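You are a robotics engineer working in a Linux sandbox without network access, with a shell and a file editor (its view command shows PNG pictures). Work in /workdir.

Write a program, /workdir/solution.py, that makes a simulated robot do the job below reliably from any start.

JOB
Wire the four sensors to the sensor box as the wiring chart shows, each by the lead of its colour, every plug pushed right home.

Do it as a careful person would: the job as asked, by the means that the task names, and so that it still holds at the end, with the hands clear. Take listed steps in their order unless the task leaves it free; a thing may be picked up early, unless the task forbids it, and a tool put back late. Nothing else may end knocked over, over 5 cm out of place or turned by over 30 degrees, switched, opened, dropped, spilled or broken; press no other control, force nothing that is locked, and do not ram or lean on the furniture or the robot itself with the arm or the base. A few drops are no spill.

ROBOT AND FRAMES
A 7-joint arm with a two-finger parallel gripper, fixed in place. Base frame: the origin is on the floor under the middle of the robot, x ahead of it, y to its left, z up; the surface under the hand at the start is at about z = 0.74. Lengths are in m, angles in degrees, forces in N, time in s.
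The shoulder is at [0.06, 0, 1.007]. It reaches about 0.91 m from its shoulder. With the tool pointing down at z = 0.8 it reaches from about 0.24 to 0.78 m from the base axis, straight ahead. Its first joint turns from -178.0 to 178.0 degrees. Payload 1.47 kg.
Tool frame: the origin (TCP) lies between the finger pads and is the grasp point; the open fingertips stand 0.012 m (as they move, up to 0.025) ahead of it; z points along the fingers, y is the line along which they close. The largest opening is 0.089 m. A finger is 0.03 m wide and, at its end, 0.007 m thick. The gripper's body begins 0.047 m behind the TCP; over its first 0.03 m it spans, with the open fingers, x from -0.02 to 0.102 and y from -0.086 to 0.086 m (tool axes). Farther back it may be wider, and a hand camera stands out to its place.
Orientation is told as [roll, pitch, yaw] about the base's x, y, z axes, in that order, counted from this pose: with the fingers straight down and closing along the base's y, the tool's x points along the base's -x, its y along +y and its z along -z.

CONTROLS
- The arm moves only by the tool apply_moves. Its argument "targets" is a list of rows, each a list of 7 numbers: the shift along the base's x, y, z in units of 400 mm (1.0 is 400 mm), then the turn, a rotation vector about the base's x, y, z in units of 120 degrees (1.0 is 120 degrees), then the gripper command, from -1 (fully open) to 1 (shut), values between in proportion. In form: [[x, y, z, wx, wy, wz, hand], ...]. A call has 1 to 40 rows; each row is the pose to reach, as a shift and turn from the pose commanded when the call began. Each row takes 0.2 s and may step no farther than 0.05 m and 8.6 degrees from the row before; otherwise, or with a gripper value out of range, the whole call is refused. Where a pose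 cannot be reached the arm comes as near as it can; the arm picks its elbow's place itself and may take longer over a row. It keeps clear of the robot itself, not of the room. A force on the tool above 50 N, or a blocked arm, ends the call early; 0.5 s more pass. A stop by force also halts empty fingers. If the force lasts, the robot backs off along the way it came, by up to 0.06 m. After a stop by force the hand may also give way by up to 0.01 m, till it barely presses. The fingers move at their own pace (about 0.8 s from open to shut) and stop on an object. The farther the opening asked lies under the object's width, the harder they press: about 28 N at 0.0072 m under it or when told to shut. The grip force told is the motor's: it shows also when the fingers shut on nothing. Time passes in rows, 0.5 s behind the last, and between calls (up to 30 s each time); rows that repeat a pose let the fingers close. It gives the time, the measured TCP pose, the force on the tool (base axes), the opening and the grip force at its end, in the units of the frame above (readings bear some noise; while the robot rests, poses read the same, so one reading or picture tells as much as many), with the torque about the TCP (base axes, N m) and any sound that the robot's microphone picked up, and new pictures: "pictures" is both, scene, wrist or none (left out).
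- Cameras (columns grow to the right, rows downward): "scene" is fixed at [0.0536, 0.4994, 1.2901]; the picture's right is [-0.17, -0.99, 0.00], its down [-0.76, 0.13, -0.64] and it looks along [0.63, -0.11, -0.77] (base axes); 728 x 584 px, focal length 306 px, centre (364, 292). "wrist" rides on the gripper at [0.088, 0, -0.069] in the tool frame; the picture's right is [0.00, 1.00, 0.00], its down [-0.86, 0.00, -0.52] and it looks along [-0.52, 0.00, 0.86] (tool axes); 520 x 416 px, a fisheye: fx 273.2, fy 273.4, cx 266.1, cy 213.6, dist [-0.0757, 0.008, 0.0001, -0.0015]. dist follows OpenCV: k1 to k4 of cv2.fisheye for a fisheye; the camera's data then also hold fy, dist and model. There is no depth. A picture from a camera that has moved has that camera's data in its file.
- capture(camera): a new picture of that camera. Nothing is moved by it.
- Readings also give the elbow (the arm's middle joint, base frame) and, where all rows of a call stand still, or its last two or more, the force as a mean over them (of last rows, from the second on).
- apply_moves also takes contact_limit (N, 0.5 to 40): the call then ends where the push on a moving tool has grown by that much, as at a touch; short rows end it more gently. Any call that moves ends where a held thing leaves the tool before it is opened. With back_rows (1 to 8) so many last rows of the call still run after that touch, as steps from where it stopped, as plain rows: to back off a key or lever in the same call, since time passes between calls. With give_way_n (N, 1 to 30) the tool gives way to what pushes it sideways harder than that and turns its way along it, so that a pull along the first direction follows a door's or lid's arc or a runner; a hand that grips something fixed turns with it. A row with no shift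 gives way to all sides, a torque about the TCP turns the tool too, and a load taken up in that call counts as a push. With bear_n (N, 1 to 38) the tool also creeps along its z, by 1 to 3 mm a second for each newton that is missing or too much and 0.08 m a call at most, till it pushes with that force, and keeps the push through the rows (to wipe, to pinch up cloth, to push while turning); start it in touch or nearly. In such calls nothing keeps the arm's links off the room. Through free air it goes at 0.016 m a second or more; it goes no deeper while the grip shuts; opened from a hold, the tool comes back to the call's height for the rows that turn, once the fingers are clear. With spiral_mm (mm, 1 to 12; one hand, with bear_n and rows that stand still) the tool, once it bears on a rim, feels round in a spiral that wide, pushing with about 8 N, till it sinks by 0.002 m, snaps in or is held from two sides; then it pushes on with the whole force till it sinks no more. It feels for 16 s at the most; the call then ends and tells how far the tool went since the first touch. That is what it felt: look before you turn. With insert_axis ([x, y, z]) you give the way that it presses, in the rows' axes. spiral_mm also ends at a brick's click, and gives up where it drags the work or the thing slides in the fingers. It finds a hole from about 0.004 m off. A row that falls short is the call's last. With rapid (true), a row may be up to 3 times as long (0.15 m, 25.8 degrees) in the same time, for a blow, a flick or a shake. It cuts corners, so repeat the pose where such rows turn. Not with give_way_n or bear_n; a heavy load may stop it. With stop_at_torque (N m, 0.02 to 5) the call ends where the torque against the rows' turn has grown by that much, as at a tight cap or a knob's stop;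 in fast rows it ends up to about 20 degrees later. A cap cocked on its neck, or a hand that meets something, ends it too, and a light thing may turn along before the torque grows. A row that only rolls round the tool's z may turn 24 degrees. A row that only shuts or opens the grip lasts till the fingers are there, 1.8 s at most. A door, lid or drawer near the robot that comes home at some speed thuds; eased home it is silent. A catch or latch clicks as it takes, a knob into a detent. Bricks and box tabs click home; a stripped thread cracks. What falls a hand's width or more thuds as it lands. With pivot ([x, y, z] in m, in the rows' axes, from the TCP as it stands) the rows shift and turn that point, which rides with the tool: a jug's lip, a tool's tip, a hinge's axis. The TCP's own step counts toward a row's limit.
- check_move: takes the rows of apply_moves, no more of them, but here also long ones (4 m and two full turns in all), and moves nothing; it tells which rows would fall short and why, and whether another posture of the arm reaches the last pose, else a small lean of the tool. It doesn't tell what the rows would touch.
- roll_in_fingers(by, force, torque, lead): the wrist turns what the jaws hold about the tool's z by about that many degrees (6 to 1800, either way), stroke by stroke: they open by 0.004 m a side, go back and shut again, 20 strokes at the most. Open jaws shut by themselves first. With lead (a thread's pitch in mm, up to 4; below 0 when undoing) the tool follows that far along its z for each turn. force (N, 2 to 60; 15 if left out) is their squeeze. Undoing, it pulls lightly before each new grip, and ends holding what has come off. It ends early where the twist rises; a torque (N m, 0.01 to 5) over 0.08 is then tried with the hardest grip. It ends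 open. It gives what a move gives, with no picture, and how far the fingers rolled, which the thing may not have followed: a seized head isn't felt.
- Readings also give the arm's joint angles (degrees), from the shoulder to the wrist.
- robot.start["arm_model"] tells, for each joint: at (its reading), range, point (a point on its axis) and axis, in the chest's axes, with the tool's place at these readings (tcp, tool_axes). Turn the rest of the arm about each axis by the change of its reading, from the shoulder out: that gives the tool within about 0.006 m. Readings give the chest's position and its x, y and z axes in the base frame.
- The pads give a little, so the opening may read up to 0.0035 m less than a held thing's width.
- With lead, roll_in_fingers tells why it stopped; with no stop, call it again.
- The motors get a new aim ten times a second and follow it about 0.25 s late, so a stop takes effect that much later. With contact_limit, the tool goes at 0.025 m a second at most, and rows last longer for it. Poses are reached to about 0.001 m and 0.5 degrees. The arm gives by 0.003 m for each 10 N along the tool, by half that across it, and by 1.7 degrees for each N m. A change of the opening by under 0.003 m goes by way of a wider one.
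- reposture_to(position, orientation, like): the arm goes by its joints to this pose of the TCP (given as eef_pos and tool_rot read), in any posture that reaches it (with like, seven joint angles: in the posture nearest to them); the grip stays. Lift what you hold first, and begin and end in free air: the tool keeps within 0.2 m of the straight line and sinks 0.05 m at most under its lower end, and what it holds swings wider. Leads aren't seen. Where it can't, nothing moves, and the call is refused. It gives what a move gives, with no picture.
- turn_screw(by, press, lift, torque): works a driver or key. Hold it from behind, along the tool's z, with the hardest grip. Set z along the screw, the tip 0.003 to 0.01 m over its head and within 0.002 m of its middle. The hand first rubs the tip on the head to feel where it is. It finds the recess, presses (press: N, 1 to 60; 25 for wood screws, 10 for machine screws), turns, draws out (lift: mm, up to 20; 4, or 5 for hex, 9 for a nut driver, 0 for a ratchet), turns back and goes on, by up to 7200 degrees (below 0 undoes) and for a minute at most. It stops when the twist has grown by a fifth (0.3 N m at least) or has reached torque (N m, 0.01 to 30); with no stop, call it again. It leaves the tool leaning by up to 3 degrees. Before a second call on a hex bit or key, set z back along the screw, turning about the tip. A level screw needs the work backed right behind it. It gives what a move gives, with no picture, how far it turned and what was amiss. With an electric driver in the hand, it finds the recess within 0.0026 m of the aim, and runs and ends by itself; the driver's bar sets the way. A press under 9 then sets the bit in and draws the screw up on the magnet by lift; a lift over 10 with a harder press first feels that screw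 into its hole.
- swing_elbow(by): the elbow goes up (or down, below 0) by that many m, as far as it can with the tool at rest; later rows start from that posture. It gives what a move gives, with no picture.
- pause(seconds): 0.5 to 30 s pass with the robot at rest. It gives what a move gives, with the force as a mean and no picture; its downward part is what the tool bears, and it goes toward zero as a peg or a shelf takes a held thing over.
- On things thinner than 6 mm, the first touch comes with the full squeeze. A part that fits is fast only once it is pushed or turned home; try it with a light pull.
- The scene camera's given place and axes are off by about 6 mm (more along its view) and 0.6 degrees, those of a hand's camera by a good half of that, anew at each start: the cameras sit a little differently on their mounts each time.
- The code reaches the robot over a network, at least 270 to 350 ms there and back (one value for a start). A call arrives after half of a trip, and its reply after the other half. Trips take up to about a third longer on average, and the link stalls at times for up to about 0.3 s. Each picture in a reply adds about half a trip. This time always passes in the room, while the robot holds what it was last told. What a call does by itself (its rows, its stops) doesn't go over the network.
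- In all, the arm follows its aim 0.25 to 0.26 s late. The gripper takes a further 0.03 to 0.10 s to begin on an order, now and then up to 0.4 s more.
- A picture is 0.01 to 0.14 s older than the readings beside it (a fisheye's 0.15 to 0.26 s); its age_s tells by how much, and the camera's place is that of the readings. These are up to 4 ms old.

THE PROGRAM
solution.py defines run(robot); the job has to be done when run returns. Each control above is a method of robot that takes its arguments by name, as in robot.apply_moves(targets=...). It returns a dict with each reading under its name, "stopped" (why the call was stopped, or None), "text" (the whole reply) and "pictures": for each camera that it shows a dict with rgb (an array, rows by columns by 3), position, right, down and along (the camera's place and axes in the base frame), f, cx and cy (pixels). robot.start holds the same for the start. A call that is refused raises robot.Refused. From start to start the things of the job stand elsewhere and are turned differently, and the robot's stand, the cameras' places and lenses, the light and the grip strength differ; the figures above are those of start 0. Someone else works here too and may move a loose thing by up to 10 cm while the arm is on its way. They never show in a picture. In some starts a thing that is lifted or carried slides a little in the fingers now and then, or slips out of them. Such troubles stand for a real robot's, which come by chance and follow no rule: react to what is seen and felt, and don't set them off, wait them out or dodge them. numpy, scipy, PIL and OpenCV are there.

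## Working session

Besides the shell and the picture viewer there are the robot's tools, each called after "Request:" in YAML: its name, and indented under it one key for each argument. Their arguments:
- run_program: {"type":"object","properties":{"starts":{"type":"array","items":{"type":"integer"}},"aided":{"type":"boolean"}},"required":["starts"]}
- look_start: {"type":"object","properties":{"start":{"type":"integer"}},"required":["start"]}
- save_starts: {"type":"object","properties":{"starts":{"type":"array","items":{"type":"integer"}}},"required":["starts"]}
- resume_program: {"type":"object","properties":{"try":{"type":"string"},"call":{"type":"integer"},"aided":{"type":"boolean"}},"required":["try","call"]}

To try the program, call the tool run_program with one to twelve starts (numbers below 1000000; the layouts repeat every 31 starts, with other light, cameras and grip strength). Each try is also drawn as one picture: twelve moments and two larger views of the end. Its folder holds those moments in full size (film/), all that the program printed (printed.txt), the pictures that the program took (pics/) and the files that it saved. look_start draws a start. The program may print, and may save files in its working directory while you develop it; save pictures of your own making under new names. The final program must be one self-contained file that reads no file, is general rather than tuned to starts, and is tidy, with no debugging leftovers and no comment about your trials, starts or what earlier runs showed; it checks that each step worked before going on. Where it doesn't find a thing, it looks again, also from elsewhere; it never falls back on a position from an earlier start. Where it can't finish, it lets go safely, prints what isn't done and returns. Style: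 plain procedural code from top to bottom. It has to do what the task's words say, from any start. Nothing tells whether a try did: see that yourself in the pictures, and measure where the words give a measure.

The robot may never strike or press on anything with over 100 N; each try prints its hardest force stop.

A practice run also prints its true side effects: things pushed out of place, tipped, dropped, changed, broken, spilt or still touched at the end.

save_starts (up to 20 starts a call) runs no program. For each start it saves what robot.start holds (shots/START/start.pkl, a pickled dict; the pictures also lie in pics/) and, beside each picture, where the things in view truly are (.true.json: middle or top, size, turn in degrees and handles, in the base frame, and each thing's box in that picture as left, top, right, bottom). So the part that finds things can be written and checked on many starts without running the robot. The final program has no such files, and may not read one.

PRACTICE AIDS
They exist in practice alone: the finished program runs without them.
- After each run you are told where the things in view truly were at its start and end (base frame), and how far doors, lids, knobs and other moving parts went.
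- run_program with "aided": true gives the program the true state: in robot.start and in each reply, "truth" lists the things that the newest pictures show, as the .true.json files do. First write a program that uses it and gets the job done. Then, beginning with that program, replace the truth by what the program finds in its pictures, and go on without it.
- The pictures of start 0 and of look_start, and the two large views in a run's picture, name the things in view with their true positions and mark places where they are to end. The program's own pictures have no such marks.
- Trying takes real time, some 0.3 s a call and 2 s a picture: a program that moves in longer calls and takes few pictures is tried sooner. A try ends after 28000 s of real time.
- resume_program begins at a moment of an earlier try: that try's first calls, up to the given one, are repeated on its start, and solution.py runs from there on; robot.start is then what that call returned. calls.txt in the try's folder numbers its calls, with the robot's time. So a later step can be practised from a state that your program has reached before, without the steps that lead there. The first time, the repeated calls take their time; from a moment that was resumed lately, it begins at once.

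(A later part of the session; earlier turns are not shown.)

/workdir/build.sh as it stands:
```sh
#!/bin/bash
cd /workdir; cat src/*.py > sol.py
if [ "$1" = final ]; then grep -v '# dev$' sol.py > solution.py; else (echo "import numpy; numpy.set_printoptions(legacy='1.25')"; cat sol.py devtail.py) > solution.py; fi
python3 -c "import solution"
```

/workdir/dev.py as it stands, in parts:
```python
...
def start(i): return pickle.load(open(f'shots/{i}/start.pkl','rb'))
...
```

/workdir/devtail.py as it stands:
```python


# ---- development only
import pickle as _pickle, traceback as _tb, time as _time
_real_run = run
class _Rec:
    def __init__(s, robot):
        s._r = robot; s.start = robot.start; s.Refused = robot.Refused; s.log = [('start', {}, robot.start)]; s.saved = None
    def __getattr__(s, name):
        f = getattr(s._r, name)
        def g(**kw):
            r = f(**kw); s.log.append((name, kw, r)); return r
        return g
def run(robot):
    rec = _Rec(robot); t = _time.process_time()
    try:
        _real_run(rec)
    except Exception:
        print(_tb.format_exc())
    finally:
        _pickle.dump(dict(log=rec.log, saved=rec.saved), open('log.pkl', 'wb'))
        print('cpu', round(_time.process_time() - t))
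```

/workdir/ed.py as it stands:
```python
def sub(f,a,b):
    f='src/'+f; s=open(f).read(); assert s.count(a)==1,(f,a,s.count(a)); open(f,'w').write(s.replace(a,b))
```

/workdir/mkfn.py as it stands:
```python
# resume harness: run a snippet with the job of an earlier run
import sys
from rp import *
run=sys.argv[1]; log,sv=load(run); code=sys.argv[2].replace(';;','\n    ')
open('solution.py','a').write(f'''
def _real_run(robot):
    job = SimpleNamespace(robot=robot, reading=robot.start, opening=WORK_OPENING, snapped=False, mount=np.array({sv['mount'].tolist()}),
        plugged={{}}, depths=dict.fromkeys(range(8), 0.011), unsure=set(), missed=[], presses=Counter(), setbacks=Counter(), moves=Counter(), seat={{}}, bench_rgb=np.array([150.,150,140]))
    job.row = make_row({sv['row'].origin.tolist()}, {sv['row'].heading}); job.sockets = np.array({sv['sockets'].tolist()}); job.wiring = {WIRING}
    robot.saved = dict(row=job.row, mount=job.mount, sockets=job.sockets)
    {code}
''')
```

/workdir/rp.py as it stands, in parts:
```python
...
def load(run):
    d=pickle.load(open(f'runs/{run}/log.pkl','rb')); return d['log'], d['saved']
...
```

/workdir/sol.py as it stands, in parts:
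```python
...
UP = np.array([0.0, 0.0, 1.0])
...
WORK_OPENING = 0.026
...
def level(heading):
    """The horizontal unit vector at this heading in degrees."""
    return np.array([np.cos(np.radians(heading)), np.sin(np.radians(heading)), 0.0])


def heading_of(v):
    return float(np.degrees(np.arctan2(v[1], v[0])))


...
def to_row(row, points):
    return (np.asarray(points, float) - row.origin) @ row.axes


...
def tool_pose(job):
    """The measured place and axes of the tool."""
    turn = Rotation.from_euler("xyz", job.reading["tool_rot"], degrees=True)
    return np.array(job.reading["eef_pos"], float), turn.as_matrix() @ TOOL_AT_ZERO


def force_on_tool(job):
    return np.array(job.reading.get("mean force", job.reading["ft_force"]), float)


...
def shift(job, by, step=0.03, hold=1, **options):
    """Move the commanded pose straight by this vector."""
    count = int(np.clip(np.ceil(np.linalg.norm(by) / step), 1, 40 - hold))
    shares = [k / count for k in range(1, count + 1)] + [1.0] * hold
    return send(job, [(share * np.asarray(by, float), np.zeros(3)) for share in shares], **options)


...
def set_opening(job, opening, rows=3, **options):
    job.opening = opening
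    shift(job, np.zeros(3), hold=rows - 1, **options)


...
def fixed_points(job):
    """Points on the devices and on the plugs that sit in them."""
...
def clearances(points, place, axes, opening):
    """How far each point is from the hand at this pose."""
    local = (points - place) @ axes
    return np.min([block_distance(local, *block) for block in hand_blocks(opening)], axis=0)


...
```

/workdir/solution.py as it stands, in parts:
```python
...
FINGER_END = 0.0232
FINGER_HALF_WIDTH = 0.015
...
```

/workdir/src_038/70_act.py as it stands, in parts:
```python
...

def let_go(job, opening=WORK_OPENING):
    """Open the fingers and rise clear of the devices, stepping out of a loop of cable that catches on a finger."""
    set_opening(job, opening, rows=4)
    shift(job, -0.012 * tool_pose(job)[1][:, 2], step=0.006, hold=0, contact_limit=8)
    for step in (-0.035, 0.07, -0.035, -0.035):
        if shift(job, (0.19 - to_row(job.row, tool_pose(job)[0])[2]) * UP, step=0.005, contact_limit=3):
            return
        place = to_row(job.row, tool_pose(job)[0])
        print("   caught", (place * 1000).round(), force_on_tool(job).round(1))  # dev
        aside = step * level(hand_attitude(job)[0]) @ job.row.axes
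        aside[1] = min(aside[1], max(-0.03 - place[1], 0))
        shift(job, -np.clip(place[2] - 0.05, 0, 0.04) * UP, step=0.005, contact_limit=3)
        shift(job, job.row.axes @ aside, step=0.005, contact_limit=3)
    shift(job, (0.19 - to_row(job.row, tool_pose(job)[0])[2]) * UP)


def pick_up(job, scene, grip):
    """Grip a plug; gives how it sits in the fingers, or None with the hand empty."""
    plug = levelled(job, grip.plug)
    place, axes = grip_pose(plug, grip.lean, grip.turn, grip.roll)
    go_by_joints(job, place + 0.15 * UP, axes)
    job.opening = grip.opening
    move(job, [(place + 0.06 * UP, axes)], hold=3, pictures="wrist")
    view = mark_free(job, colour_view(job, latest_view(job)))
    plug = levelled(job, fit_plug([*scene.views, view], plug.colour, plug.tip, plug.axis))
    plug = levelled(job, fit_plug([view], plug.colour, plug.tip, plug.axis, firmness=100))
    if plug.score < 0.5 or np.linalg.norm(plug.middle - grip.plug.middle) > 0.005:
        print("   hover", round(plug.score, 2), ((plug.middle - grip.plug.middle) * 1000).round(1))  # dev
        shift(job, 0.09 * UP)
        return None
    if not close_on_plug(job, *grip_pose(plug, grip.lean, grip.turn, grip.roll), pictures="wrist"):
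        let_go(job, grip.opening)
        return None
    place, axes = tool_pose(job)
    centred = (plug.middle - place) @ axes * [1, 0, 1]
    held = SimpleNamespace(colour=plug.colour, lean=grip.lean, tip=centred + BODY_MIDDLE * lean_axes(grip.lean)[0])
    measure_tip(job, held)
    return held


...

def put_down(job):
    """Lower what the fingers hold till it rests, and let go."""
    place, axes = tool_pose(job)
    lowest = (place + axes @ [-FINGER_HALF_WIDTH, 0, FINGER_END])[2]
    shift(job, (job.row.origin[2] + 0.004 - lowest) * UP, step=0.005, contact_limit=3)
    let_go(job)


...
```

View /workdir/v/a.png

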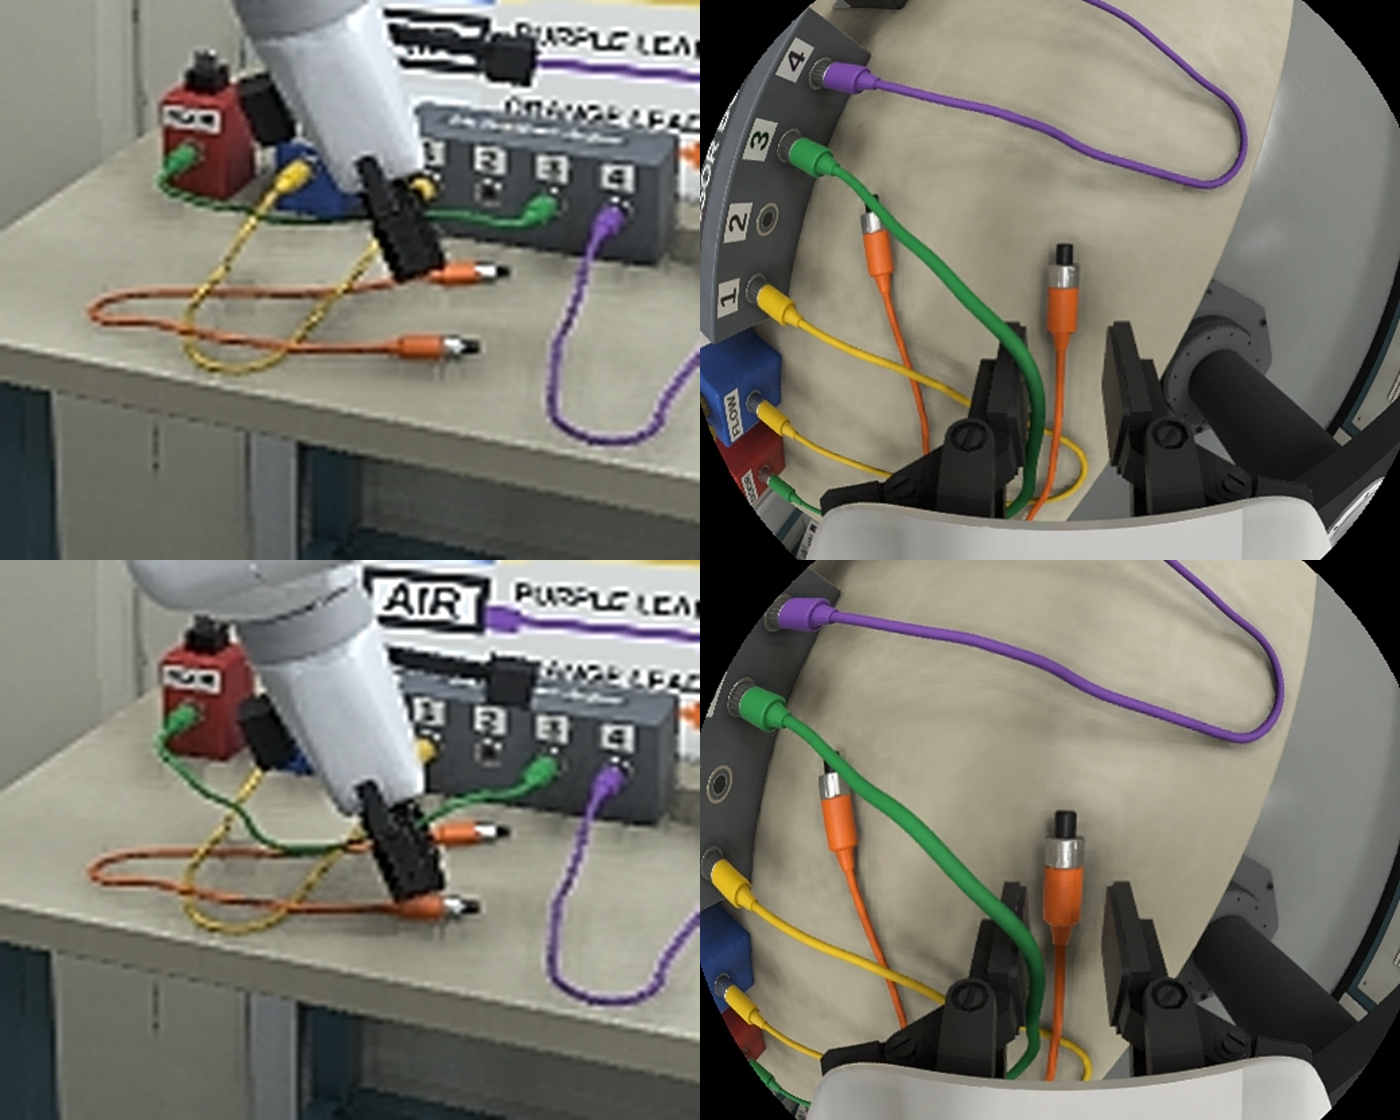

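```bash
cd /workdir; python3 - <<'E'
from ed import sub
s=open('src/70_act.py').read()
a=s.index('def let_go('); b=s.index('def pick_up(')
s=s[:a]+'''def shed_cable(job, step):
    """Slacken a loop that hangs on a finger, step along it, and open as wide as there is room for, so that it drops."""
    fixed, (place, axes) = fixed_points(job), tool_pose(job)
    for by in (min(job.row.origin[2] + 0.055 - place[2], 0) * UP, step * level(heading_of(axes[:, 0]))):
        place = tool_pose(job)[0]
        for share in (1, 0.75, 0.5, 0.25):
            if clearances(fixed, place + share * by, axes, job.opening).min() > 0.003:
                shift(job, share * by, step=0.005, contact_limit=3)
                break
    for opening in (0.08, 0.06, 0.04):
        if clearances(fixed, *tool_pose(job), opening).min() > 0.005:
            set_opening(job, opening, rows=5)
            break


def let_go(job, opening=WORK_OPENING):
    """Open the fingers and rise clear of the devices, without taking a cable along."""
    set_opening(job, opening, rows=4)
    shift(job, -0.012 * tool_pose(job)[1][:, 2], step=0.006, hold=0, contact_limit=8)
    for step in (0, -0.035, 0.07, -0.035):
        if shift(job, (0.19 - to_row(job.row, tool_pose(job)[0])[2]) * UP, step=0.005, contact_limit=3):
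            return
        print("   caught", (to_row(job.row, tool_pose(job)[0]) * 1000).round(), (force_on_tool(job) @ job.row.axes).round(1), job.opening)  # dev
        shed_cable(job, step)
    shift(job, (0.19 - to_row(job.row, tool_pose(job)[0])[2]) * UP)


'''+s[b:]
open('src/70_act.py','w').write(s)
E
./build.sh; python3 mkfn.py 038_start187 "job.plugged={0:'green',4:'green',1:'yellow',2:'yellow',5:'purple',6:'purple'};;let_go(job);;print(job.opening);;look_over_bench(job,(0,0,0))"
```

```text
(no output)
```

Request:
resume_program:
  try: "038_start187"
  call: 223

```text
start 187: the program ran to its end; ended at 776 s after 11 calls; force stops 0; side effects: none; picture: runs/040_start187/film.png
truly, at the start (base frame, m): green lead middle [0.654, 0.123, 0.744]; green plug middle [0.602, 0.238, 0.747], turned -163.0 degrees; green plug middle [0.635, 0.25, 0.747], turned -164.0 degrees; yellow lead middle [0.578, 0.131, 0.745]; yellow plug middle [0.472, 0.199, 0.747], turned -132.0 degrees; yellow plug middle [0.499, 0.234, 0.747], turned -135.0 degrees; purple lead middle [0.307, 0.457, 0.743]; purple plug middle [0.346, 0.335, 0.747], turned 29.0 degrees; purple plug middle [0.387, 0.357, 0.747], turned -154.0 degrees; orange lead middle [0.485, 0.406, 0.743]; orange plug middle [0.551, 0.296, 0.747], turned 44.0 degrees; orange plug middle [0.586, 0.326, 0.747], turned 42.0 degrees
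truly, at the end (base frame, m): green lead middle [0.437, 0.353, 0.778]; green plug middle [0.42, 0.524, 0.781], turned -50.0 degrees; green plug middle [0.598, 0.343, 0.781], turned -64.0 degrees; yellow lead middle [0.422, 0.349, 0.759]; yellow plug middle [0.479, 0.465, 0.78], turned 135.0 degrees; yellow plug middle [0.541, 0.404, 0.78], turned 140.0 degrees; purple lead middle [0.574, 0.196, 0.76]; purple plug middle [0.692, 0.253, 0.78], turned -36.0 degrees; purple plug middle [0.63, 0.315, 0.78], turned 133.0 degrees; orange lead middle [0.398, 0.344, 0.746]; orange plug middle [0.481, 0.247, 0.748], turned 44.0 degrees; orange plug middle [0.541, 0.336, 0.748], turned 76.0 degrees; blue case middle [0.82, 0.007, 0.748], turned -42.0 degrees; orange case middle [0.905, 0.092, 0.748], turned -49.0 degrees
   caught [ -20. -173.  113.] [-0.3  5.8 -3.5] 0.026
0.08
cpu 4
```

```bash
cd /workdir; ./build.sh; python3 mkfn.py 038_start209 "job.plugged={0:'green',4:'green',1:'yellow',2:'yellow',5:'purple',6:'purple'};;let_go(job);;print(job.opening);;look_over_bench(job,(0,0,0))"
```

```text
(no output)
```

Request:
resume_program:
  try: "038_start209"
  call: 245

```text
start 209: the program ran to its end; ended at 830 s after 15 calls; force stops 0; side effects: none; picture: runs/041_start209/film.png
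truly, at the start (base frame, m): green lead middle [0.499, 0.219, 0.744]; green plug middle [0.402, 0.303, 0.747], turned -137.0 degrees; green plug middle [0.427, 0.322, 0.747], turned -134.0 degrees; yellow lead middle [0.467, 0.165, 0.744]; yellow plug middle [0.348, 0.205, 0.747], turned 65.0 degrees; yellow plug middle [0.357, 0.228, 0.747], turned 71.0 degrees; purple lead middle [0.251, 0.425, 0.752]; purple plug middle [0.333, 0.339, 0.747], turned -135.0 degrees; purple plug middle [0.366, 0.373, 0.747], turned 45.0 degrees; orange lead middle [0.125, 0.521, 0.743]; orange plug middle [0.232, 0.451, 0.747], turned -130.0 degrees; orange plug middle [0.25, 0.493, 0.747], turned 69.0 degrees; blue case middle [0.608, 0.078, 0.748], turned -42.0 degrees; orange case middle [0.693, 0.163, 0.748], turned -49.0 degrees
truly, at the end (base frame, m): green lead middle [0.224, 0.428, 0.762]; green plug middle [0.207, 0.596, 0.78], turned -36.0 degrees; green plug middle [0.388, 0.415, 0.78], turned 134.0 degrees; yellow lead middle [0.263, 0.396, 0.759]; yellow plug middle [0.268, 0.535, 0.78], turned 141.0 degrees; yellow plug middle [0.329, 0.474, 0.78], turned 130.0 degrees; purple lead middle [0.394, 0.261, 0.786]; purple plug middle [0.418, 0.385, 0.78], turned -46.0 degrees; purple plug middle [0.479, 0.323, 0.78], turned 132.0 degrees; orange lead middle [0.277, 0.319, 0.765]; orange plug middle [0.38, 0.371, 0.748], turned -93.0 degrees; orange plug middle [0.394, 0.249, 0.748], turned -57.0 degrees; blue case middle [0.608, 0.078, 0.748], turned -42.0 degrees; orange case middle [0.693, 0.163, 0.748], turned -49.0 degrees
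truly, parts that move: brown mailer left inner wall turns from 90 (shut) to 0 (open) degrees: -0 at the start, -0 to -0 on the way, -0 at the end; brown mailer left wall top turns from 90 (shut) to 0 (open) degrees: -0 at the start, -0 to -0 on the way, -0 at the end
   caught [206. -91. 146.] [-0.5  0.9 -3.3] 0.026
   caught [206. -90. 155.] [-0.6 -0.8 -0.9] 0.08
0.08
cpu 3
```

```bash
cd /workdir; ./build.sh; python3 mkfn.py 030_start147 "job.plugged={0:'green',4:'green',7:'orange',3:'orange',5:'purple',6:'purple'};;let_go(job);;print(job.opening);;look_over_bench(job,(0,0,0))"
```

```text
(no output)
```

Request:
resume_program:
  try: "030_start147"
  call: 277

```text
start 147: the program ran to its end; ended at 890 s after 15 calls; force stops 0; side effects: none; picture: runs/042_start147/film.png
truly, at the start (base frame, m): green lead middle [0.499, 0.219, 0.744]; green plug middle [0.402, 0.303, 0.747], turned -137.0 degrees; green plug middle [0.427, 0.322, 0.747], turned -134.0 degrees; yellow lead middle [0.467, 0.165, 0.744]; yellow plug middle [0.348, 0.205, 0.747], turned 65.0 degrees; yellow plug middle [0.357, 0.228, 0.747], turned 71.0 degrees; purple lead middle [0.251, 0.425, 0.752]; purple plug middle [0.333, 0.339, 0.747], turned -135.0 degrees; purple plug middle [0.366, 0.373, 0.747], turned 45.0 degrees; orange lead middle [0.125, 0.521, 0.743]; orange plug middle [0.232, 0.451, 0.747], turned -130.0 degrees; orange plug middle [0.25, 0.493, 0.747], turned 69.0 degrees; blue case middle [0.608, 0.078, 0.748], turned -42.0 degrees
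truly, at the end (base frame, m): green lead middle [0.28, 0.451, 0.778]; green plug middle [0.207, 0.596, 0.78], turned 133.0 degrees; green plug middle [0.388, 0.414, 0.781], turned 146.0 degrees; yellow lead middle [0.465, 0.252, 0.743]; yellow plug middle [0.339, 0.231, 0.748], turned 90.0 degrees; yellow plug middle [0.339, 0.272, 0.748], turned -97.0 degrees; purple lead middle [0.38, 0.262, 0.763]; purple plug middle [0.479, 0.324, 0.779], turned -52.0 degrees; purple plug middle [0.417, 0.384, 0.781], turned -37.0 degrees; orange lead middle [0.374, 0.28, 0.771]; orange plug middle [0.539, 0.264, 0.78], turned 133.0 degrees; orange plug middle [0.357, 0.445, 0.781], turned 133.0 degrees; blue case middle [0.608, 0.078, 0.748], turned -42.0 degrees; orange case middle [0.693, 0.163, 0.748], turned -49.0 degrees
   caught [-19. -29.  92.] [ 0.8 -2.6 -3.1] 0.026
   caught [-20. -27.  79.] [ 0.4 -1.2 -0.6] 0.04
0.04
cpu 5
```

```bash
cd /workdir; grep -H "hover\|nose\|width" runs/0{20,22,24,30,37,38}_*/printed.txt | cut -c1-110 | head -50; python3 - <<'E'
import glob,re,pickle,collections
C=collections.Counter(); H=collections.Counter(); ex={}
for r in sorted(glob.glob('runs/0*_start*')):
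    if r[5:8] not in('014','016','017','020','022','024','030','037','038'): continue
    log=pickle.load(open(r+'/log.pkl','rb'))['log']
    for i,(n,kw,x) in enumerate(log):
        if x.get('stopped'):
            k=re.sub(r'[-\d.]+','#',str(x['stopped']))[:130]; C[k]+=1; ex.setdefault(k,[]).append((r[5:],i))
        if x.get('heard'): H[str(x['heard'])]+=1; ex.setdefault(str(x['heard']),[]).append((r[5:],i))
for k,v in C.most_common(): print(v,k,ex[k][:4])
for k,v in H.most_common(): print(v,k,ex[k][:6] if 'thud' in k else '')
E
```

```text
runs/020_start43/printed.txt:   width 0.0001
runs/020_start44/printed.txt:   width 0.0
runs/020_start47/printed.txt:   width 0.0
runs/020_start48/printed.txt:   nose (0, 0, 0) [6.7 0.3 2.4]
runs/020_start49/printed.txt:   no nose 0.0144
runs/020_start50/printed.txt:   no nose 0.0146
runs/022_start62/printed.txt:   nose (0, 0, 0) [ 4.8 -0.4  1.7]
runs/022_start69/printed.txt:   nose (0, 0, 0) [10.7  0.8  3.9]
runs/022_start84/printed.txt:   no nose 0.0145
runs/022_start84/printed.txt:   hover 0.28 [-0.2  1.9  0. ]
runs/024_start102/printed.txt:   width 0.0033
runs/024_start108/printed.txt:   no nose 0.0142
runs/024_start115/printed.txt:   cable width 0.0 5.0
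runs/024_start116/printed.txt:   nose (-0.02, -0.03, 0.01) [1.  1.7 0.6]
runs/024_start75/printed.txt:   nose (0, 0, 0) [4.1 0.2 1.5]
runs/024_start94/printed.txt:   nose (0, 0, 0) [-2.9  0.1 -1.1]
runs/030_start130/printed.txt:   cable width 0.0008 -0.2
runs/030_start138/printed.txt:   no nose 0.0146
runs/030_start147/printed.txt:   no nose 0.0153
runs/030_start147/printed.txt:   cable width 0.0 0.1
runs/030_start147/printed.txt:   cable width 0.0 -0.0
runs/037_start161/printed.txt:   width 0.0177
runs/037_start170/printed.txt:   nose (0.02, -0.015, 0.01) [-0.7 -0.  -0.2]
runs/037_start173/printed.txt:   nose (0, 0, 0) [ 3.3 -0.4  1.9]
runs/038_start204/printed.txt:   width 0.0036
runs/038_start206/printed.txt:   nose (0, 0, 0) [ 4.8 -0.5  1.7]
runs/038_start209/printed.txt:   no nose 0.0148
runs/038_start209/printed.txt:   cable width 0.0001 5.0
1485 stopped in row #: the force on the tool changed by as much as was asked; the commanded pose now lies on the row's line, as far alo [('014_start0', 29), ('014_start0', 75), ('014_start0', 83), ('014_start0', 89)]
5 stopped in row #: the held thing left the tool; the commanded pose is now the measured one [('016_start16', 253), ('020_start44', 505), ('024_start108', 222), ('030_start147', 581)]
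1 stopped in row #: the force on the tool passed its limit at # N (the readings are from after the stop); the commanded pose is now  [('024_start102', 226)]
1 stopped in row #: the arm was blocked (arm near the robot's body); the commanded pose is now the measured one [('024_start116', 3)]
738 snap 
26 pop 
3 thud, thud [('022_start83', 209), ('024_start114', 235), ('030_start125', 99)]
2 thud [('020_start45', 239), ('020_start46', 103)]
```

```bash
cd /workdir; python3 - <<'E'
import glob,rp,sol,numpy as np
np.set_printoptions(legacy='1.25',suppress=True,linewidth=200)
def show(run,k,a=2,b=3):
    log,sv=rp.load(run); print(run); A=sv['row'].axes
    for i in range(k-a,k+b):
        n,kw,r=log[i]
        print('  ',i,n[:5],len(kw.get('targets',[])),kw.get('contact_limit'),round(kw['targets'][-1][6],2) if 'targets' in kw else '',(sol.to_row(sv['row'],r['eef_pos'])*1000).round(),(np.array(r['ft_force'])@A).round(1),r['gripper_width'],r.get('heard') or '',str(r['stopped'] or '')[:45])
for run,k in (('016_start16', 253), ('020_start44', 505), ('024_start108', 222), ('030_start147', 581),('020_start45', 239), ('020_start46', 103),('024_start116', 3)): show(run,k)
E
```

```text
016_start16
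   251 apply 2 None 1.0 [ 64. -39.  64.] [ 0.2 -0.2 -0.4] 0.0129  
   252 apply 2 None 1.0 [ 64. -40.  64.] [0.4 0.1 0.2] 0.0129  
   253 apply 11 7 1.0 [ 64. -31.  65.] [ 0.5 -0.1  0. ] 0.0002  stopped in row 10: the held thing left the to
   254 apply 5 None 1.0 [ 64. -28.  64.] [-0.  -1.3 -0.1] 0.0002  
   255 apply 5 None 1.0 [ 64. -27.  64.] [ 0.1 -0.1  0.2] 0.0002  
020_start44
   503 apply 3 None 0.77 [ 22. -56.  58.] [ 0.7 -8.5 -0.6] 0.0114  
   504 apply 3 None 0.77 [ 21. -56.  58.] [ 0.8 -5.7  0.9] 0.0105  
   505 apply 2 None 0.77 [ 21. -57.  60.] [ 0.2 -0.1 -0.4] 0.0097  stopped in row 2: the held thing left the too
   506 apply 4 None 0.59 [ 21. -57.  60.] [-0.1  0.7 -0.1] 0.0174  
   507 apply 3 8 0.59 [ 20. -61.  70.] [-0.2 -0.8  0.4] 0.0174  
024_start108
   220 apply 2 None 1.0 [151. -44.  62.] [  0.9 -17.    2.3] 0.0142  
   221 apply 2 None 1.0 [151. -43.  63.] [  0.6 -21.4   1.8] 0.0141  
   222 apply 2 None 1.0 [147. -27.  73.] [-1.3  0.4  0.4] 0.0  stopped in row 2: the held thing left the too
   223 apply 11 7 1.0 [147. -22.  72.] [-0.6 -0.7  0.7] 0.0  stopped in row 9: the force on the tool chang
   224 apply 6 None 1.0 [148. -22.  70.] [-1.7 -7.2  3.5] 0.0  
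030_start147
   579 apply 7 5 0.59 [ 20. -74.  70.] [-0.6 -0.3  0.7] 0.0178  
   580 apply 5 5 0.59 [ 20. -69.  56.] [-2.7 -2.1  1.8] 0.0185  
   581 apply 3 None 0.77 [ 23. -68.  57.] [-1.1 -1.3  1.2] 0.0104  stopped in row 3: the held thing left the too
   582 apply 2 None 0.77 [ 21. -67.  55.] [-0.4 -0.6  2.1] 0.0104  
   583 apply 2 None 0.77 [ 21. -67.  56.] [ 0.3 -0.4  1.2] 0.0104  
020_start45
   237 apply 15 4 1.0 [  33. -109.  191.] [-0.7  1.8 -5.6] 0.015  stopped in row 2: the force on the tool chang
   238 apply 34 3 1.0 [  33. -110.  153.] [ 0.2 -0.1  0.6] 0.015  stopped in row 10: the force on the tool chan
   239 apply 4 None 0.41 [  33. -110.  153.] [ 0.4 -0.8 -0.1] 0.0257 thud 
   240 apply 2 8 0.41 [  31. -113.  164.] [ 0.2 -0.1  0. ] 0.0257  
   241 apply 2 None 0.41 [  31. -114.  180.] [0.4 0.  1. ] 0.0257  
020_start46
   101 apply 4 4 0.41 [ 90. -73.  29.] [-0.1 -0.6 -0.6] 0.0256  
   102 apply 5 None 1.0 [ 90. -73.  29.] [ 0.2 -0.2  0.4] 0.0146  
   103 apply 36 4 1.0 [-36. -54. 428.] [-0.4  0.6 -0.2] 0.0146 thud 
   104 apply 20 4 1.0 [-235.  -88.  103.] [ 0.4 -0.3  0.7] 0.0146  
   105 apply 4 None 1.0 [-236.  -86.  101.] [ 0.4 -0.5 -0.2] 0.0146  
024_start116
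   1 repos 0 None  [ 112. -109.  299.] [-0.3 -0.7  0.8] 0.0886  
   2 apply 4 None 0.41 [ 112. -109.  299.] [ 0.6  0.3 -0.4] 0.0263  
   3 apply 10 None 0.41 [  43. -146.  166.] [-0.6  0.7  0. ] 0.0263  stopped in row 6: the arm was blocked (arm neTraceback (most recent call last):
  File "<stdin>", line 8, in <module>
  File "<stdin>", line 7, in show
KeyError: 'eef_pos'
```

```bash
cd /workdir; python3 - <<'E'
from ed import sub
sub('70_act.py','''def put_down(job):
    """Lower what the fingers hold till it rests, and let go."""
    place, axes = tool_pose(job)
    lowest = (place + axes @ [-FINGER_HALF_WIDTH, 0, FINGER_END])[2]
    shift(job, (job.row.origin[2] + 0.004 - lowest) * UP, step=0.005, contact_limit=3)
    let_go(job)
''','''def fingers_height(job):
    """How far the lowest corner of the fingers is above the bench."""
    place, axes = tool_pose(job)
    return to_row(job.row, place + axes @ [-FINGER_HALF_WIDTH, 0, FINGER_END])[2]


def put_down(job):
    """Lower what the fingers hold till it rests, and let go; a taut cable that slackens feels like a touch too."""
    for _ in range(3):
        shift(job, (0.004 - fingers_height(job)) * UP, step=0.005, contact_limit=3)
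        if fingers_height(job) < 0.05:
            break
    let_go(job)
''')
E
./build.sh final; cp solution.py final_043.py; awk 'length>120{print FILENAME": "FNR": "length}' solution.py; grep -n "dev\b\|print(" solution.py; python3 -m pyflakes solution.py 2>&1 | head; python3 - <<'E'
import ast,re
s=open('/workdir/solution.py').read(); t=ast.parse(s)
names=[n.name for n in t.body if isinstance(n,(ast.FunctionDef,ast.ClassDef))]+[x.id for n in t.body if isinstance(n,ast.Assign) for g in n.targets for x in ast.walk(g) if isinstance(x,ast.Name)]
print([n for n in names if len(re.findall(r'\b'+n+r'\b',s))<2], len(s.splitlines()))
for f in t.body:
    if isinstance(f,ast.FunctionDef):
        st={x.id for x in ast.walk(f) if isinstance(x,ast.Name) and isinstance(x.ctx,ast.Store)}|{a.arg for a in f.args.args}
        ld={x.id for x in ast.walk(f) if isinstance(x,ast.Name) and isinstance(x.ctx,ast.Load)}
        if st-ld-{'_'}: print(f.name,st-ld)
E
cat src/40_row.py src/45_chart.py | grep -v '# dev$'
```

```text
1667:        print(f"The hand could not be withdrawn: {refusal}")
1681:        print(f"Not finished: {reason}. Without a plug: {named(empty) or 'no socket'}.")
1683:    print("All four sensors are wired to the box.")
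python3.13: No module named pyflakes
['run'] 1683


# ------------------------------------------------------ the row of devices

def bearing_of_leads(job):
    """The direction from the base in which the first picture shows lead colours; else the hand's."""
    view = latest_view(job)
    add_colours(view, middle_colour(view))
    line, column = np.nonzero(np.maximum(view.shows["green"], view.shows["purple"]) * (view.bright > 0.3) > 0.6)
    points = at_height(view, np.column_stack([column, line]), BENCH_Z)
    points = points[np.hypot(points[:, 0], points[:, 1]) < 1.2]
    return heading_of(np.median(points, axis=0) if len(points) > 30 else view.tool_place)


def guess_row(view, bearing):
    """The row's rough pose from the devices' colours, or None."""
    seen = clear_of_hand(view)
    red = (np.abs(wrap(view.hue - 2)) < 14) & (view.strength > 0.35)
    blue = (np.abs(wrap(view.hue + 133)) < 18) & (view.strength > 0.4)
    dark = (view.bright < 0.8) & ~red & ~blue
    bench = (view.bright > 0.72) & (view.strength < 0.1)
    parts = [(red, -0.235, 0.020, 0.048), (blue, -0.150, 0.020, 0.048), (dark, 0.0, 0.085, 0.058),
             (dark, 0.150, 0.020, 0.048)]
    probes = []
    for mask, middle, half, depth in parts:
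        spread = middle + np.linspace(-half, half, 5)
        probes.append((mask, 0.078, [(s, d) for s in spread for d in (0.002, depth)]))
        probes.append((mask, 0.012, [(s, 0.0) for s in spread]))
    probes.append((bench, 0.0, [(s, -0.010) for s in np.linspace(-0.25, 0.25, 21)]))
    cell, half = 0.003, 200
    corner = view.place * [1, 1, 0] + 0.15 * level(bearing) - [half * cell, half * cell, 0]
    grid = plane_points(corner, [0, cell, 0], [cell, 0, 0], 2 * half, 2 * half)
    maps = [sample(mask & seen, project(view, grid + (BENCH_Z + z) * UP)) for mask, z, _ in probes]
    best_score, best = 0.62 * len(probes), None
    for heading in bearing + np.arange(-50, 51, 2.0):
        axes, score = make_row(corner, heading).axes[:2, :2], 0
        for values, (_, _, spots) in zip(maps, probes):
            for i, j in (np.array(spots) @ axes.T / cell).round().astype(int):
                score = score + values[90 + i:310 + i, 90 + j:310 + j] / len(spots)
        i, j = np.unravel_index(score.argmax(), score.shape)
        if score[i, j] > best_score:
            best_score, best = score[i, j], make_row(grid[90 + i, 90 + j] + BENCH_Z * UP, heading)
    return best


def face_picture(view, row, middle, half_width, half_height, cell):
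    """The picture laid onto the upright plane through a point, with the points that its pixels show."""
    columns, lines, right = int(half_width / cell), int(half_height / cell), row.axes[:, 0]
    points = plane_points(middle + cell * (lines * UP - columns * right), cell * right, -cell * UP,
                          2 * columns + 1, 2 * lines + 1)
    return sample(view.rgb, project(view, points)), points


def ring_response(picture, cell):
    """How much each place of a face picture looks like a socket: a bright ring round a dark hole."""
    size = int(0.011 / cell)
    radius = np.hypot(*np.mgrid[-size:size + 1, -size:size + 1]) * cell
    pattern = np.exp(-((radius - 0.0084) / 0.0011) ** 2) - 0.7 * (radius < 0.0042)
    grey = np.log(picture.mean(-1) + 10).astype(np.float32)
    grey += np.random.default_rng(0).normal(0, 0.02, grey.shape).astype(np.float32)
    return np.pad(cv2.matchTemplate(grey, pattern.astype(np.float32), cv2.TM_CCOEFF_NORMED), size)


def align_row(view, row):
    """The row's pose from the eight sockets in a picture from in front, or None."""
    cell = 0.0005
    picture, points = face_picture(view, row, from_row(row, [0, 0, SOCKET_HEIGHT]), 0.31, 0.045, cell)
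    response = cv2.dilate(ring_response(picture, cell), np.ones((5, 5), np.uint8))
    best_score, best = 0.3, None
    for turn in np.arange(-6, 6.1, 0.5):
        for depth in np.arange(-0.02, 0.021, 0.002):
            tried = make_row(from_row(row, [0, depth, 0]), row.heading + turn)
            slide, lift = np.meshgrid(np.arange(-0.02, 0.021, 0.001), np.arange(-0.012, 0.013, 0.002))
            local = np.stack(np.broadcast_arrays(slide[..., None] + SOCKET_PLACES, 0.0,
                                                 lift[..., None] + SOCKET_HEIGHT), -1)
            eye, ray = to_row(row, view.place), (from_row(tried, local) - view.place) @ row.axes
            on_plane = eye - ray * eye[1] / ray[..., 1:2] - to_row(row, points[0, 0])
            score = sample(response, on_plane[..., ::2] * [1, -1] / cell).mean(-1) - 3 * np.abs(lift)
            k = np.unravel_index(score.argmax(), score.shape)
            if score[k] > best_score:
                best_score, best = score[k], make_row(from_row(tried, [slide[k], 0, lift[k]]), tried.heading)
    return best


def find_ring(view, row, expected, reach):
    """The pixel of the socket's middle near the expected point, or None."""
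    sight = view.place - expected
    if np.linalg.norm(sight) > 0.27 or -unit(sight) @ row.axes[:, 1] < 0.33:
        return None
    cell = 0.00025
    picture, points = face_picture(view, row, expected, 0.0125 + reach, 0.0125 + reach, cell)
    response = ring_response(picture, cell)
    line, column = np.unravel_index(response.argmax(), response.shape)
    around = points[max(line - 44, 0):line + 45:11, max(column - 44, 0):column + 45:11]
    if response[line, column] < 0.35 or sample(view.seen, project(view, around)).min() < 1:
        return None
    grey = np.log(picture.mean(-1) + 10)
    grey = ndimage.gaussian_filter(grey, 1) - ndimage.gaussian_filter(grey, 12)
    radii, angles = np.arange(4, 42)[:, None], np.arange(48) * np.pi / 24

    def asymmetry(middle):
        circles = ndimage.map_coordinates(grey, [line + middle[1] + radii * np.sin(angles),
                                                 column + middle[0] + radii * np.cos(angles)], order=1, mode="nearest")
        return (circles - circles.mean(1, keepdims=True)).ravel()

    across, down = least_squares(asymmetry, [0.1, 0.1], loss="soft_l1", f_scale=0.05, max_nfev=20).x
    return project(view, points[line, column] + cell * (across * row.axes[:, 0] - down * UP))


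def adjust(views, row, mount, sockets, reach):
    """Fit the camera's mount, the row and its sockets to the rings seen; also gives the error in pixels."""
    sightings = []
    for index, view in enumerate(views):
        for socket, point in enumerate(sockets):
            pixel = find_ring(with_mount(view, mount), row, point, reach)
            if pixel is not None:
                sightings.append((index, socket, pixel))
    if len(sightings) < 20 or len({socket for _, socket, _ in sightings}) < 8:
        return row, mount, sockets, np.inf
    drawing = np.column_stack([SOCKET_PLACES, np.zeros(8), np.full(8, SOCKET_HEIGHT)])

    def unpack(x):
        fitted = make_row(x[6:9], np.degrees(x[9]))
        return fitted, x[:6], from_row(fitted, drawing + x[10:].reshape(8, 3))

    def errors(x):
        points, cameras = unpack(x)[2], [with_mount(view, x[:6]) for view in views]
        misses = [project(cameras[index], points[socket]) - pixel for index, socket, pixel in sightings]
        return np.concatenate([*misses, x[:3] * 0.2 / 0.006, x[3:6] * 0.2 / 0.007, x[10:] * 0.2 / 0.0003])

    first = np.concatenate([mount, row.origin, [np.radians(row.heading)], np.zeros(24)])
    fit = least_squares(errors, first, loss="soft_l1", f_scale=0.3, x_scale=0.001)
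    return *unpack(fit.x), float(np.median(np.linalg.norm(fit.fun[:2 * len(sightings)].reshape(-1, 2), axis=1)))


def look_at_row(job, place, turn, lean):
    """A picture from a place in row coordinates, the hand turned against the row by so much."""
    return colour_view(job, look_from(job, from_row(job.row, place), hand_axes(job.row.heading + turn, lean)))


def find_row(job):
    """Look round for the row of devices and leave its pose in job.row."""
    first = bearing_of_leads(job)
    job.opening = WORK_OPENING
    for turn in (0, 20, -20, 45, -45, 75, -75, 110, -110):
        bearing = first + turn
        pose = camera_pose(0.50 * level(bearing) + (BENCH_Z + 0.41) * UP, hand_axes(bearing, 42))
        if not reposture(job, *pose):
            continue
        set_opening(job, WORK_OPENING, rows=4, pictures="wrist")
        view = latest_view(job)
        job.bench_rgb = middle_colour(view)
        job.row = guess_row(add_colours(view, job.bench_rgb), bearing)
        if job.row is not None:
            return
    raise GiveUp("the sensors and the box were not found")


def survey_sockets(job):
    """Measure the sockets and the camera's mount; gives the pictures taken."""
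    for height in (0.20, 0.18, 0.22):
        front = look_at_row(job, (0, -0.17, height), 0, 50)
        row = align_row(front, job.row)
        if row is None:
            continue
        job.row = row
        views = [front] + [look_at_row(job, place, turn, lean) for place, turn, lean in (
            ((-0.17, -0.10, 0.16), 0, 40), ((-0.13, -0.07, 0.15), 0, 22), ((-0.10, -0.11, 0.15), -60, 15),
            ((0.00, -0.08, 0.15), 0, 22), ((0.10, -0.11, 0.15), 60, 15), ((0.18, -0.07, 0.15), 0, 22),
            ((0.15, -0.11, 0.17), 0, 45))]
        mount = job.mount
        sockets = from_row(row, [(s, 0, SOCKET_HEIGHT) for s in SOCKET_PLACES])
        for reach in (0.014, 0.004):
            row, mount, sockets, error = adjust(views, row, mount, sockets, reach)
        if error < 0.7:
            job.row, job.mount, job.sockets = row, mount, sockets
            return [with_mount(view, mount) for view in views]
    raise GiveUp("the sockets could not be measured")



# --------------------------------------------------------------- the chart

def chart_lines(view, row, points):
    """The two ends of each lead's line, as pixels of the straightened picture, from the top line down."""
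    eye, ray = to_row(row, view.place), (points - view.place) @ row.axes
    behind_row = eye[2] + ray[..., 2] * (0.06 - eye[1]) / ray[..., 1] > 0.07
    pixels, lines = project(view, points), []
    for colour in LEADS:
        labels, count = ndimage.label((sample(view.shows[colour] * view.seen, pixels) > 0.5) & behind_row)
        if count == 0:
            return None
        widths = [box[1].stop - box[1].start for box in ndimage.find_objects(labels)]
        spots = np.argwhere(labels == np.argmax(widths) + 1)[:, ::-1].astype(float)
        middle = spots.mean(0)
        way = np.linalg.svd(spots - middle, full_matrices=False)[2][0]
        way *= np.sign(way[0])
        along = (spots - middle) @ way
        lines.append((colour, middle + np.percentile(along, [1, 99])[:, None] * way))
    return sorted(lines, key=lambda line: line[1][:, 1].mean())


def read_chart(view, front, row):
    """For each lead's colour the sensor's and the box's socket that the chart gives, or None."""
    ahead = unit(row.axes[:, 1] - 0.65 * UP)
    right, down = row.axes[:, 0] / 350, np.cross(ahead, row.axes[:, 0]) / 350
    points = plane_points(view.place + ahead - 400 * right - 250 * down, right, down, 800, 500)
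    lines = chart_lines(view, row, points)
    if lines is None:
        return None
    ends = np.concatenate([line for _, line in lines])
    upright = np.array([[x, 60.0 + 100 * k] for k in range(4) for x in (200.0, 500.0)])
    warp = cv2.findHomography(ends, upright)[0]
    if warp is None or np.abs(cv2.perspectiveTransform(ends[None], warp)[0] - upright).max() > 12:
        return None
    chart = cv2.warpPerspective(sample(view.relative, project(view, points)), warp, (720, 400))
    frames = np.array([np.median(chart[76 + 100 * k:81 + 100 * k, 50:180], axis=(0, 1)) for k in range(4)])
    unlike = np.linalg.norm(frames[:, None] - np.array(SENSOR_COLOURS) / BENCH_RGB, axis=-1)
    labels = [-face_picture(front, row, from_row(row, [SOCKET_PLACES[socket], 0, NUMBER_HEIGHT]), 0.006, 0.008,
                            0.00035)[0].mean(-1) for socket in BOX_SOCKETS]
    alike = np.array([[cv2.matchTemplate(chart[12 + 100 * k:76 + 100 * k, 628:682].mean(-1), label,
                                         cv2.TM_CCOEFF_NORMED).max() for label in labels] for k in range(4)])
    sensors, numbers = linear_sum_assignment(unlike)[1], linear_sum_assignment(-alike)[1]
    if alike[range(4), numbers].min() < 0.6:
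        return None
    return {colour: (SENSOR_SOCKETS[sensor], BOX_SOCKETS[number])
            for (colour, _), sensor, number in zip(lines, sensors, numbers)}


def find_wiring(job, front):
    """Read the chart, from further places if need be."""
    for place, turn, lean in (((0, -0.09, 0.36), 0, 64), ((0, -0.13, 0.36), 0, 68), ((-0.08, -0.08, 0.35), -10, 60),
                              ((0.08, -0.08, 0.35), 10, 60), ((0, -0.05, 0.33), 0, 62)):
        wiring = read_chart(look_at_row(job, place, turn, lean), front, job.row)
        if wiring is not None:
            return wiring
    raise GiveUp("the wiring chart could not be read")
```

```bash
cd /workdir && cat build.sh && ls src && grep -n -B5 -A2 "the chart" solution.py | head -40 && tail -c 200 src/40_row.py | cat -A | tail -5
```

```text
#!/bin/bash
cd /workdir; cat src/*.py > sol.py
if [ "$1" = final ]; then grep -v '# dev$' sol.py > solution.py; else (echo "import numpy; numpy.set_printoptions(legacy='1.25')"; cat sol.py devtail.py) > solution.py; fi
python3 -c "import solution"
10_head.py
20_motion.py
30_camera.py
40_row.py
45_chart.py
50_plugs.py
60_plan.py
70_act.py
90_run.py
1-"""Wire four sensors to the sensor box as the wiring chart shows.
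2-
3-The hand camera finds the row of devices, calibrates its own mount on the
4:sockets and reads the chart. Then each plug is found, gripped from above with
5-the camera over its nose, measured in the fingers and pushed home. A lead's
6-first plug is lifted till the lead hangs, so that its second plug can be landed
--
583-            return [with_mount(view, mount) for view in views]
584-    raise GiveUp("the sockets could not be measured")
585-
586-
587-
588:# --------------------------------------------------------------- the chart
589-
590-def chart_lines(view, row, points):
--
605-        lines.append((colour, middle + np.percentile(along, [1, 99])[:, None] * way))
606-    return sorted(lines, key=lambda line: line[1][:, 1].mean())
607-
608-
609-def read_chart(view, front, row):
610:    """For each lead's colour the sensor's and the box's socket that the chart gives, or None."""
611-    ahead = unit(row.axes[:, 1] - 0.65 * UP)
612-    right, down = row.axes[:, 0] / 350, np.cross(ahead, row.axes[:, 0]) / 350
--
632-    return {colour: (SENSOR_SOCKETS[sensor], BOX_SOCKETS[number])
633-            for (colour, _), sensor, number in zip(lines, sensors, numbers)}
634-
635-
636-def find_wiring(job, front):
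637:    """Read the chart, from further places if need be."""
638-    for place, turn, lean in (((0, -0.09, 0.36), 0, 64), ((0, -0.13, 0.36), 0, 68), ((-0.08, -0.08, 0.35), -10, 60),
639-                              ((0.08, -0.08, 0.35), 10, 60), ((0, -0.05, 0.33), 0, 62)):
if error < 0.7:$
            job.row, job.mount, job.sockets = row, mount, sockets$
            return [with_mount(view, mount) for view in views]$
    raise GiveUp("the sockets could not be measured")$
$
```

```bash
cd /workdir && head -5 src/45_chart.py | cat -A | head -5; tail -3 src/40_row.py | cat -A; python3 - <<'E'
import re
s=open('/workdir/solution.py').read()
print([s[:m.start()].count('\n')+1 for m in re.finditer(r'\n\n\n\n',s)])
E
```

```text
$
$
# --------------------------------------------------------------- the chart$
$
def chart_lines(view, row, points):$
            return [with_mount(view, mount) for view in views]$
    raise GiveUp("the sockets could not be measured")$
$
[584]
```

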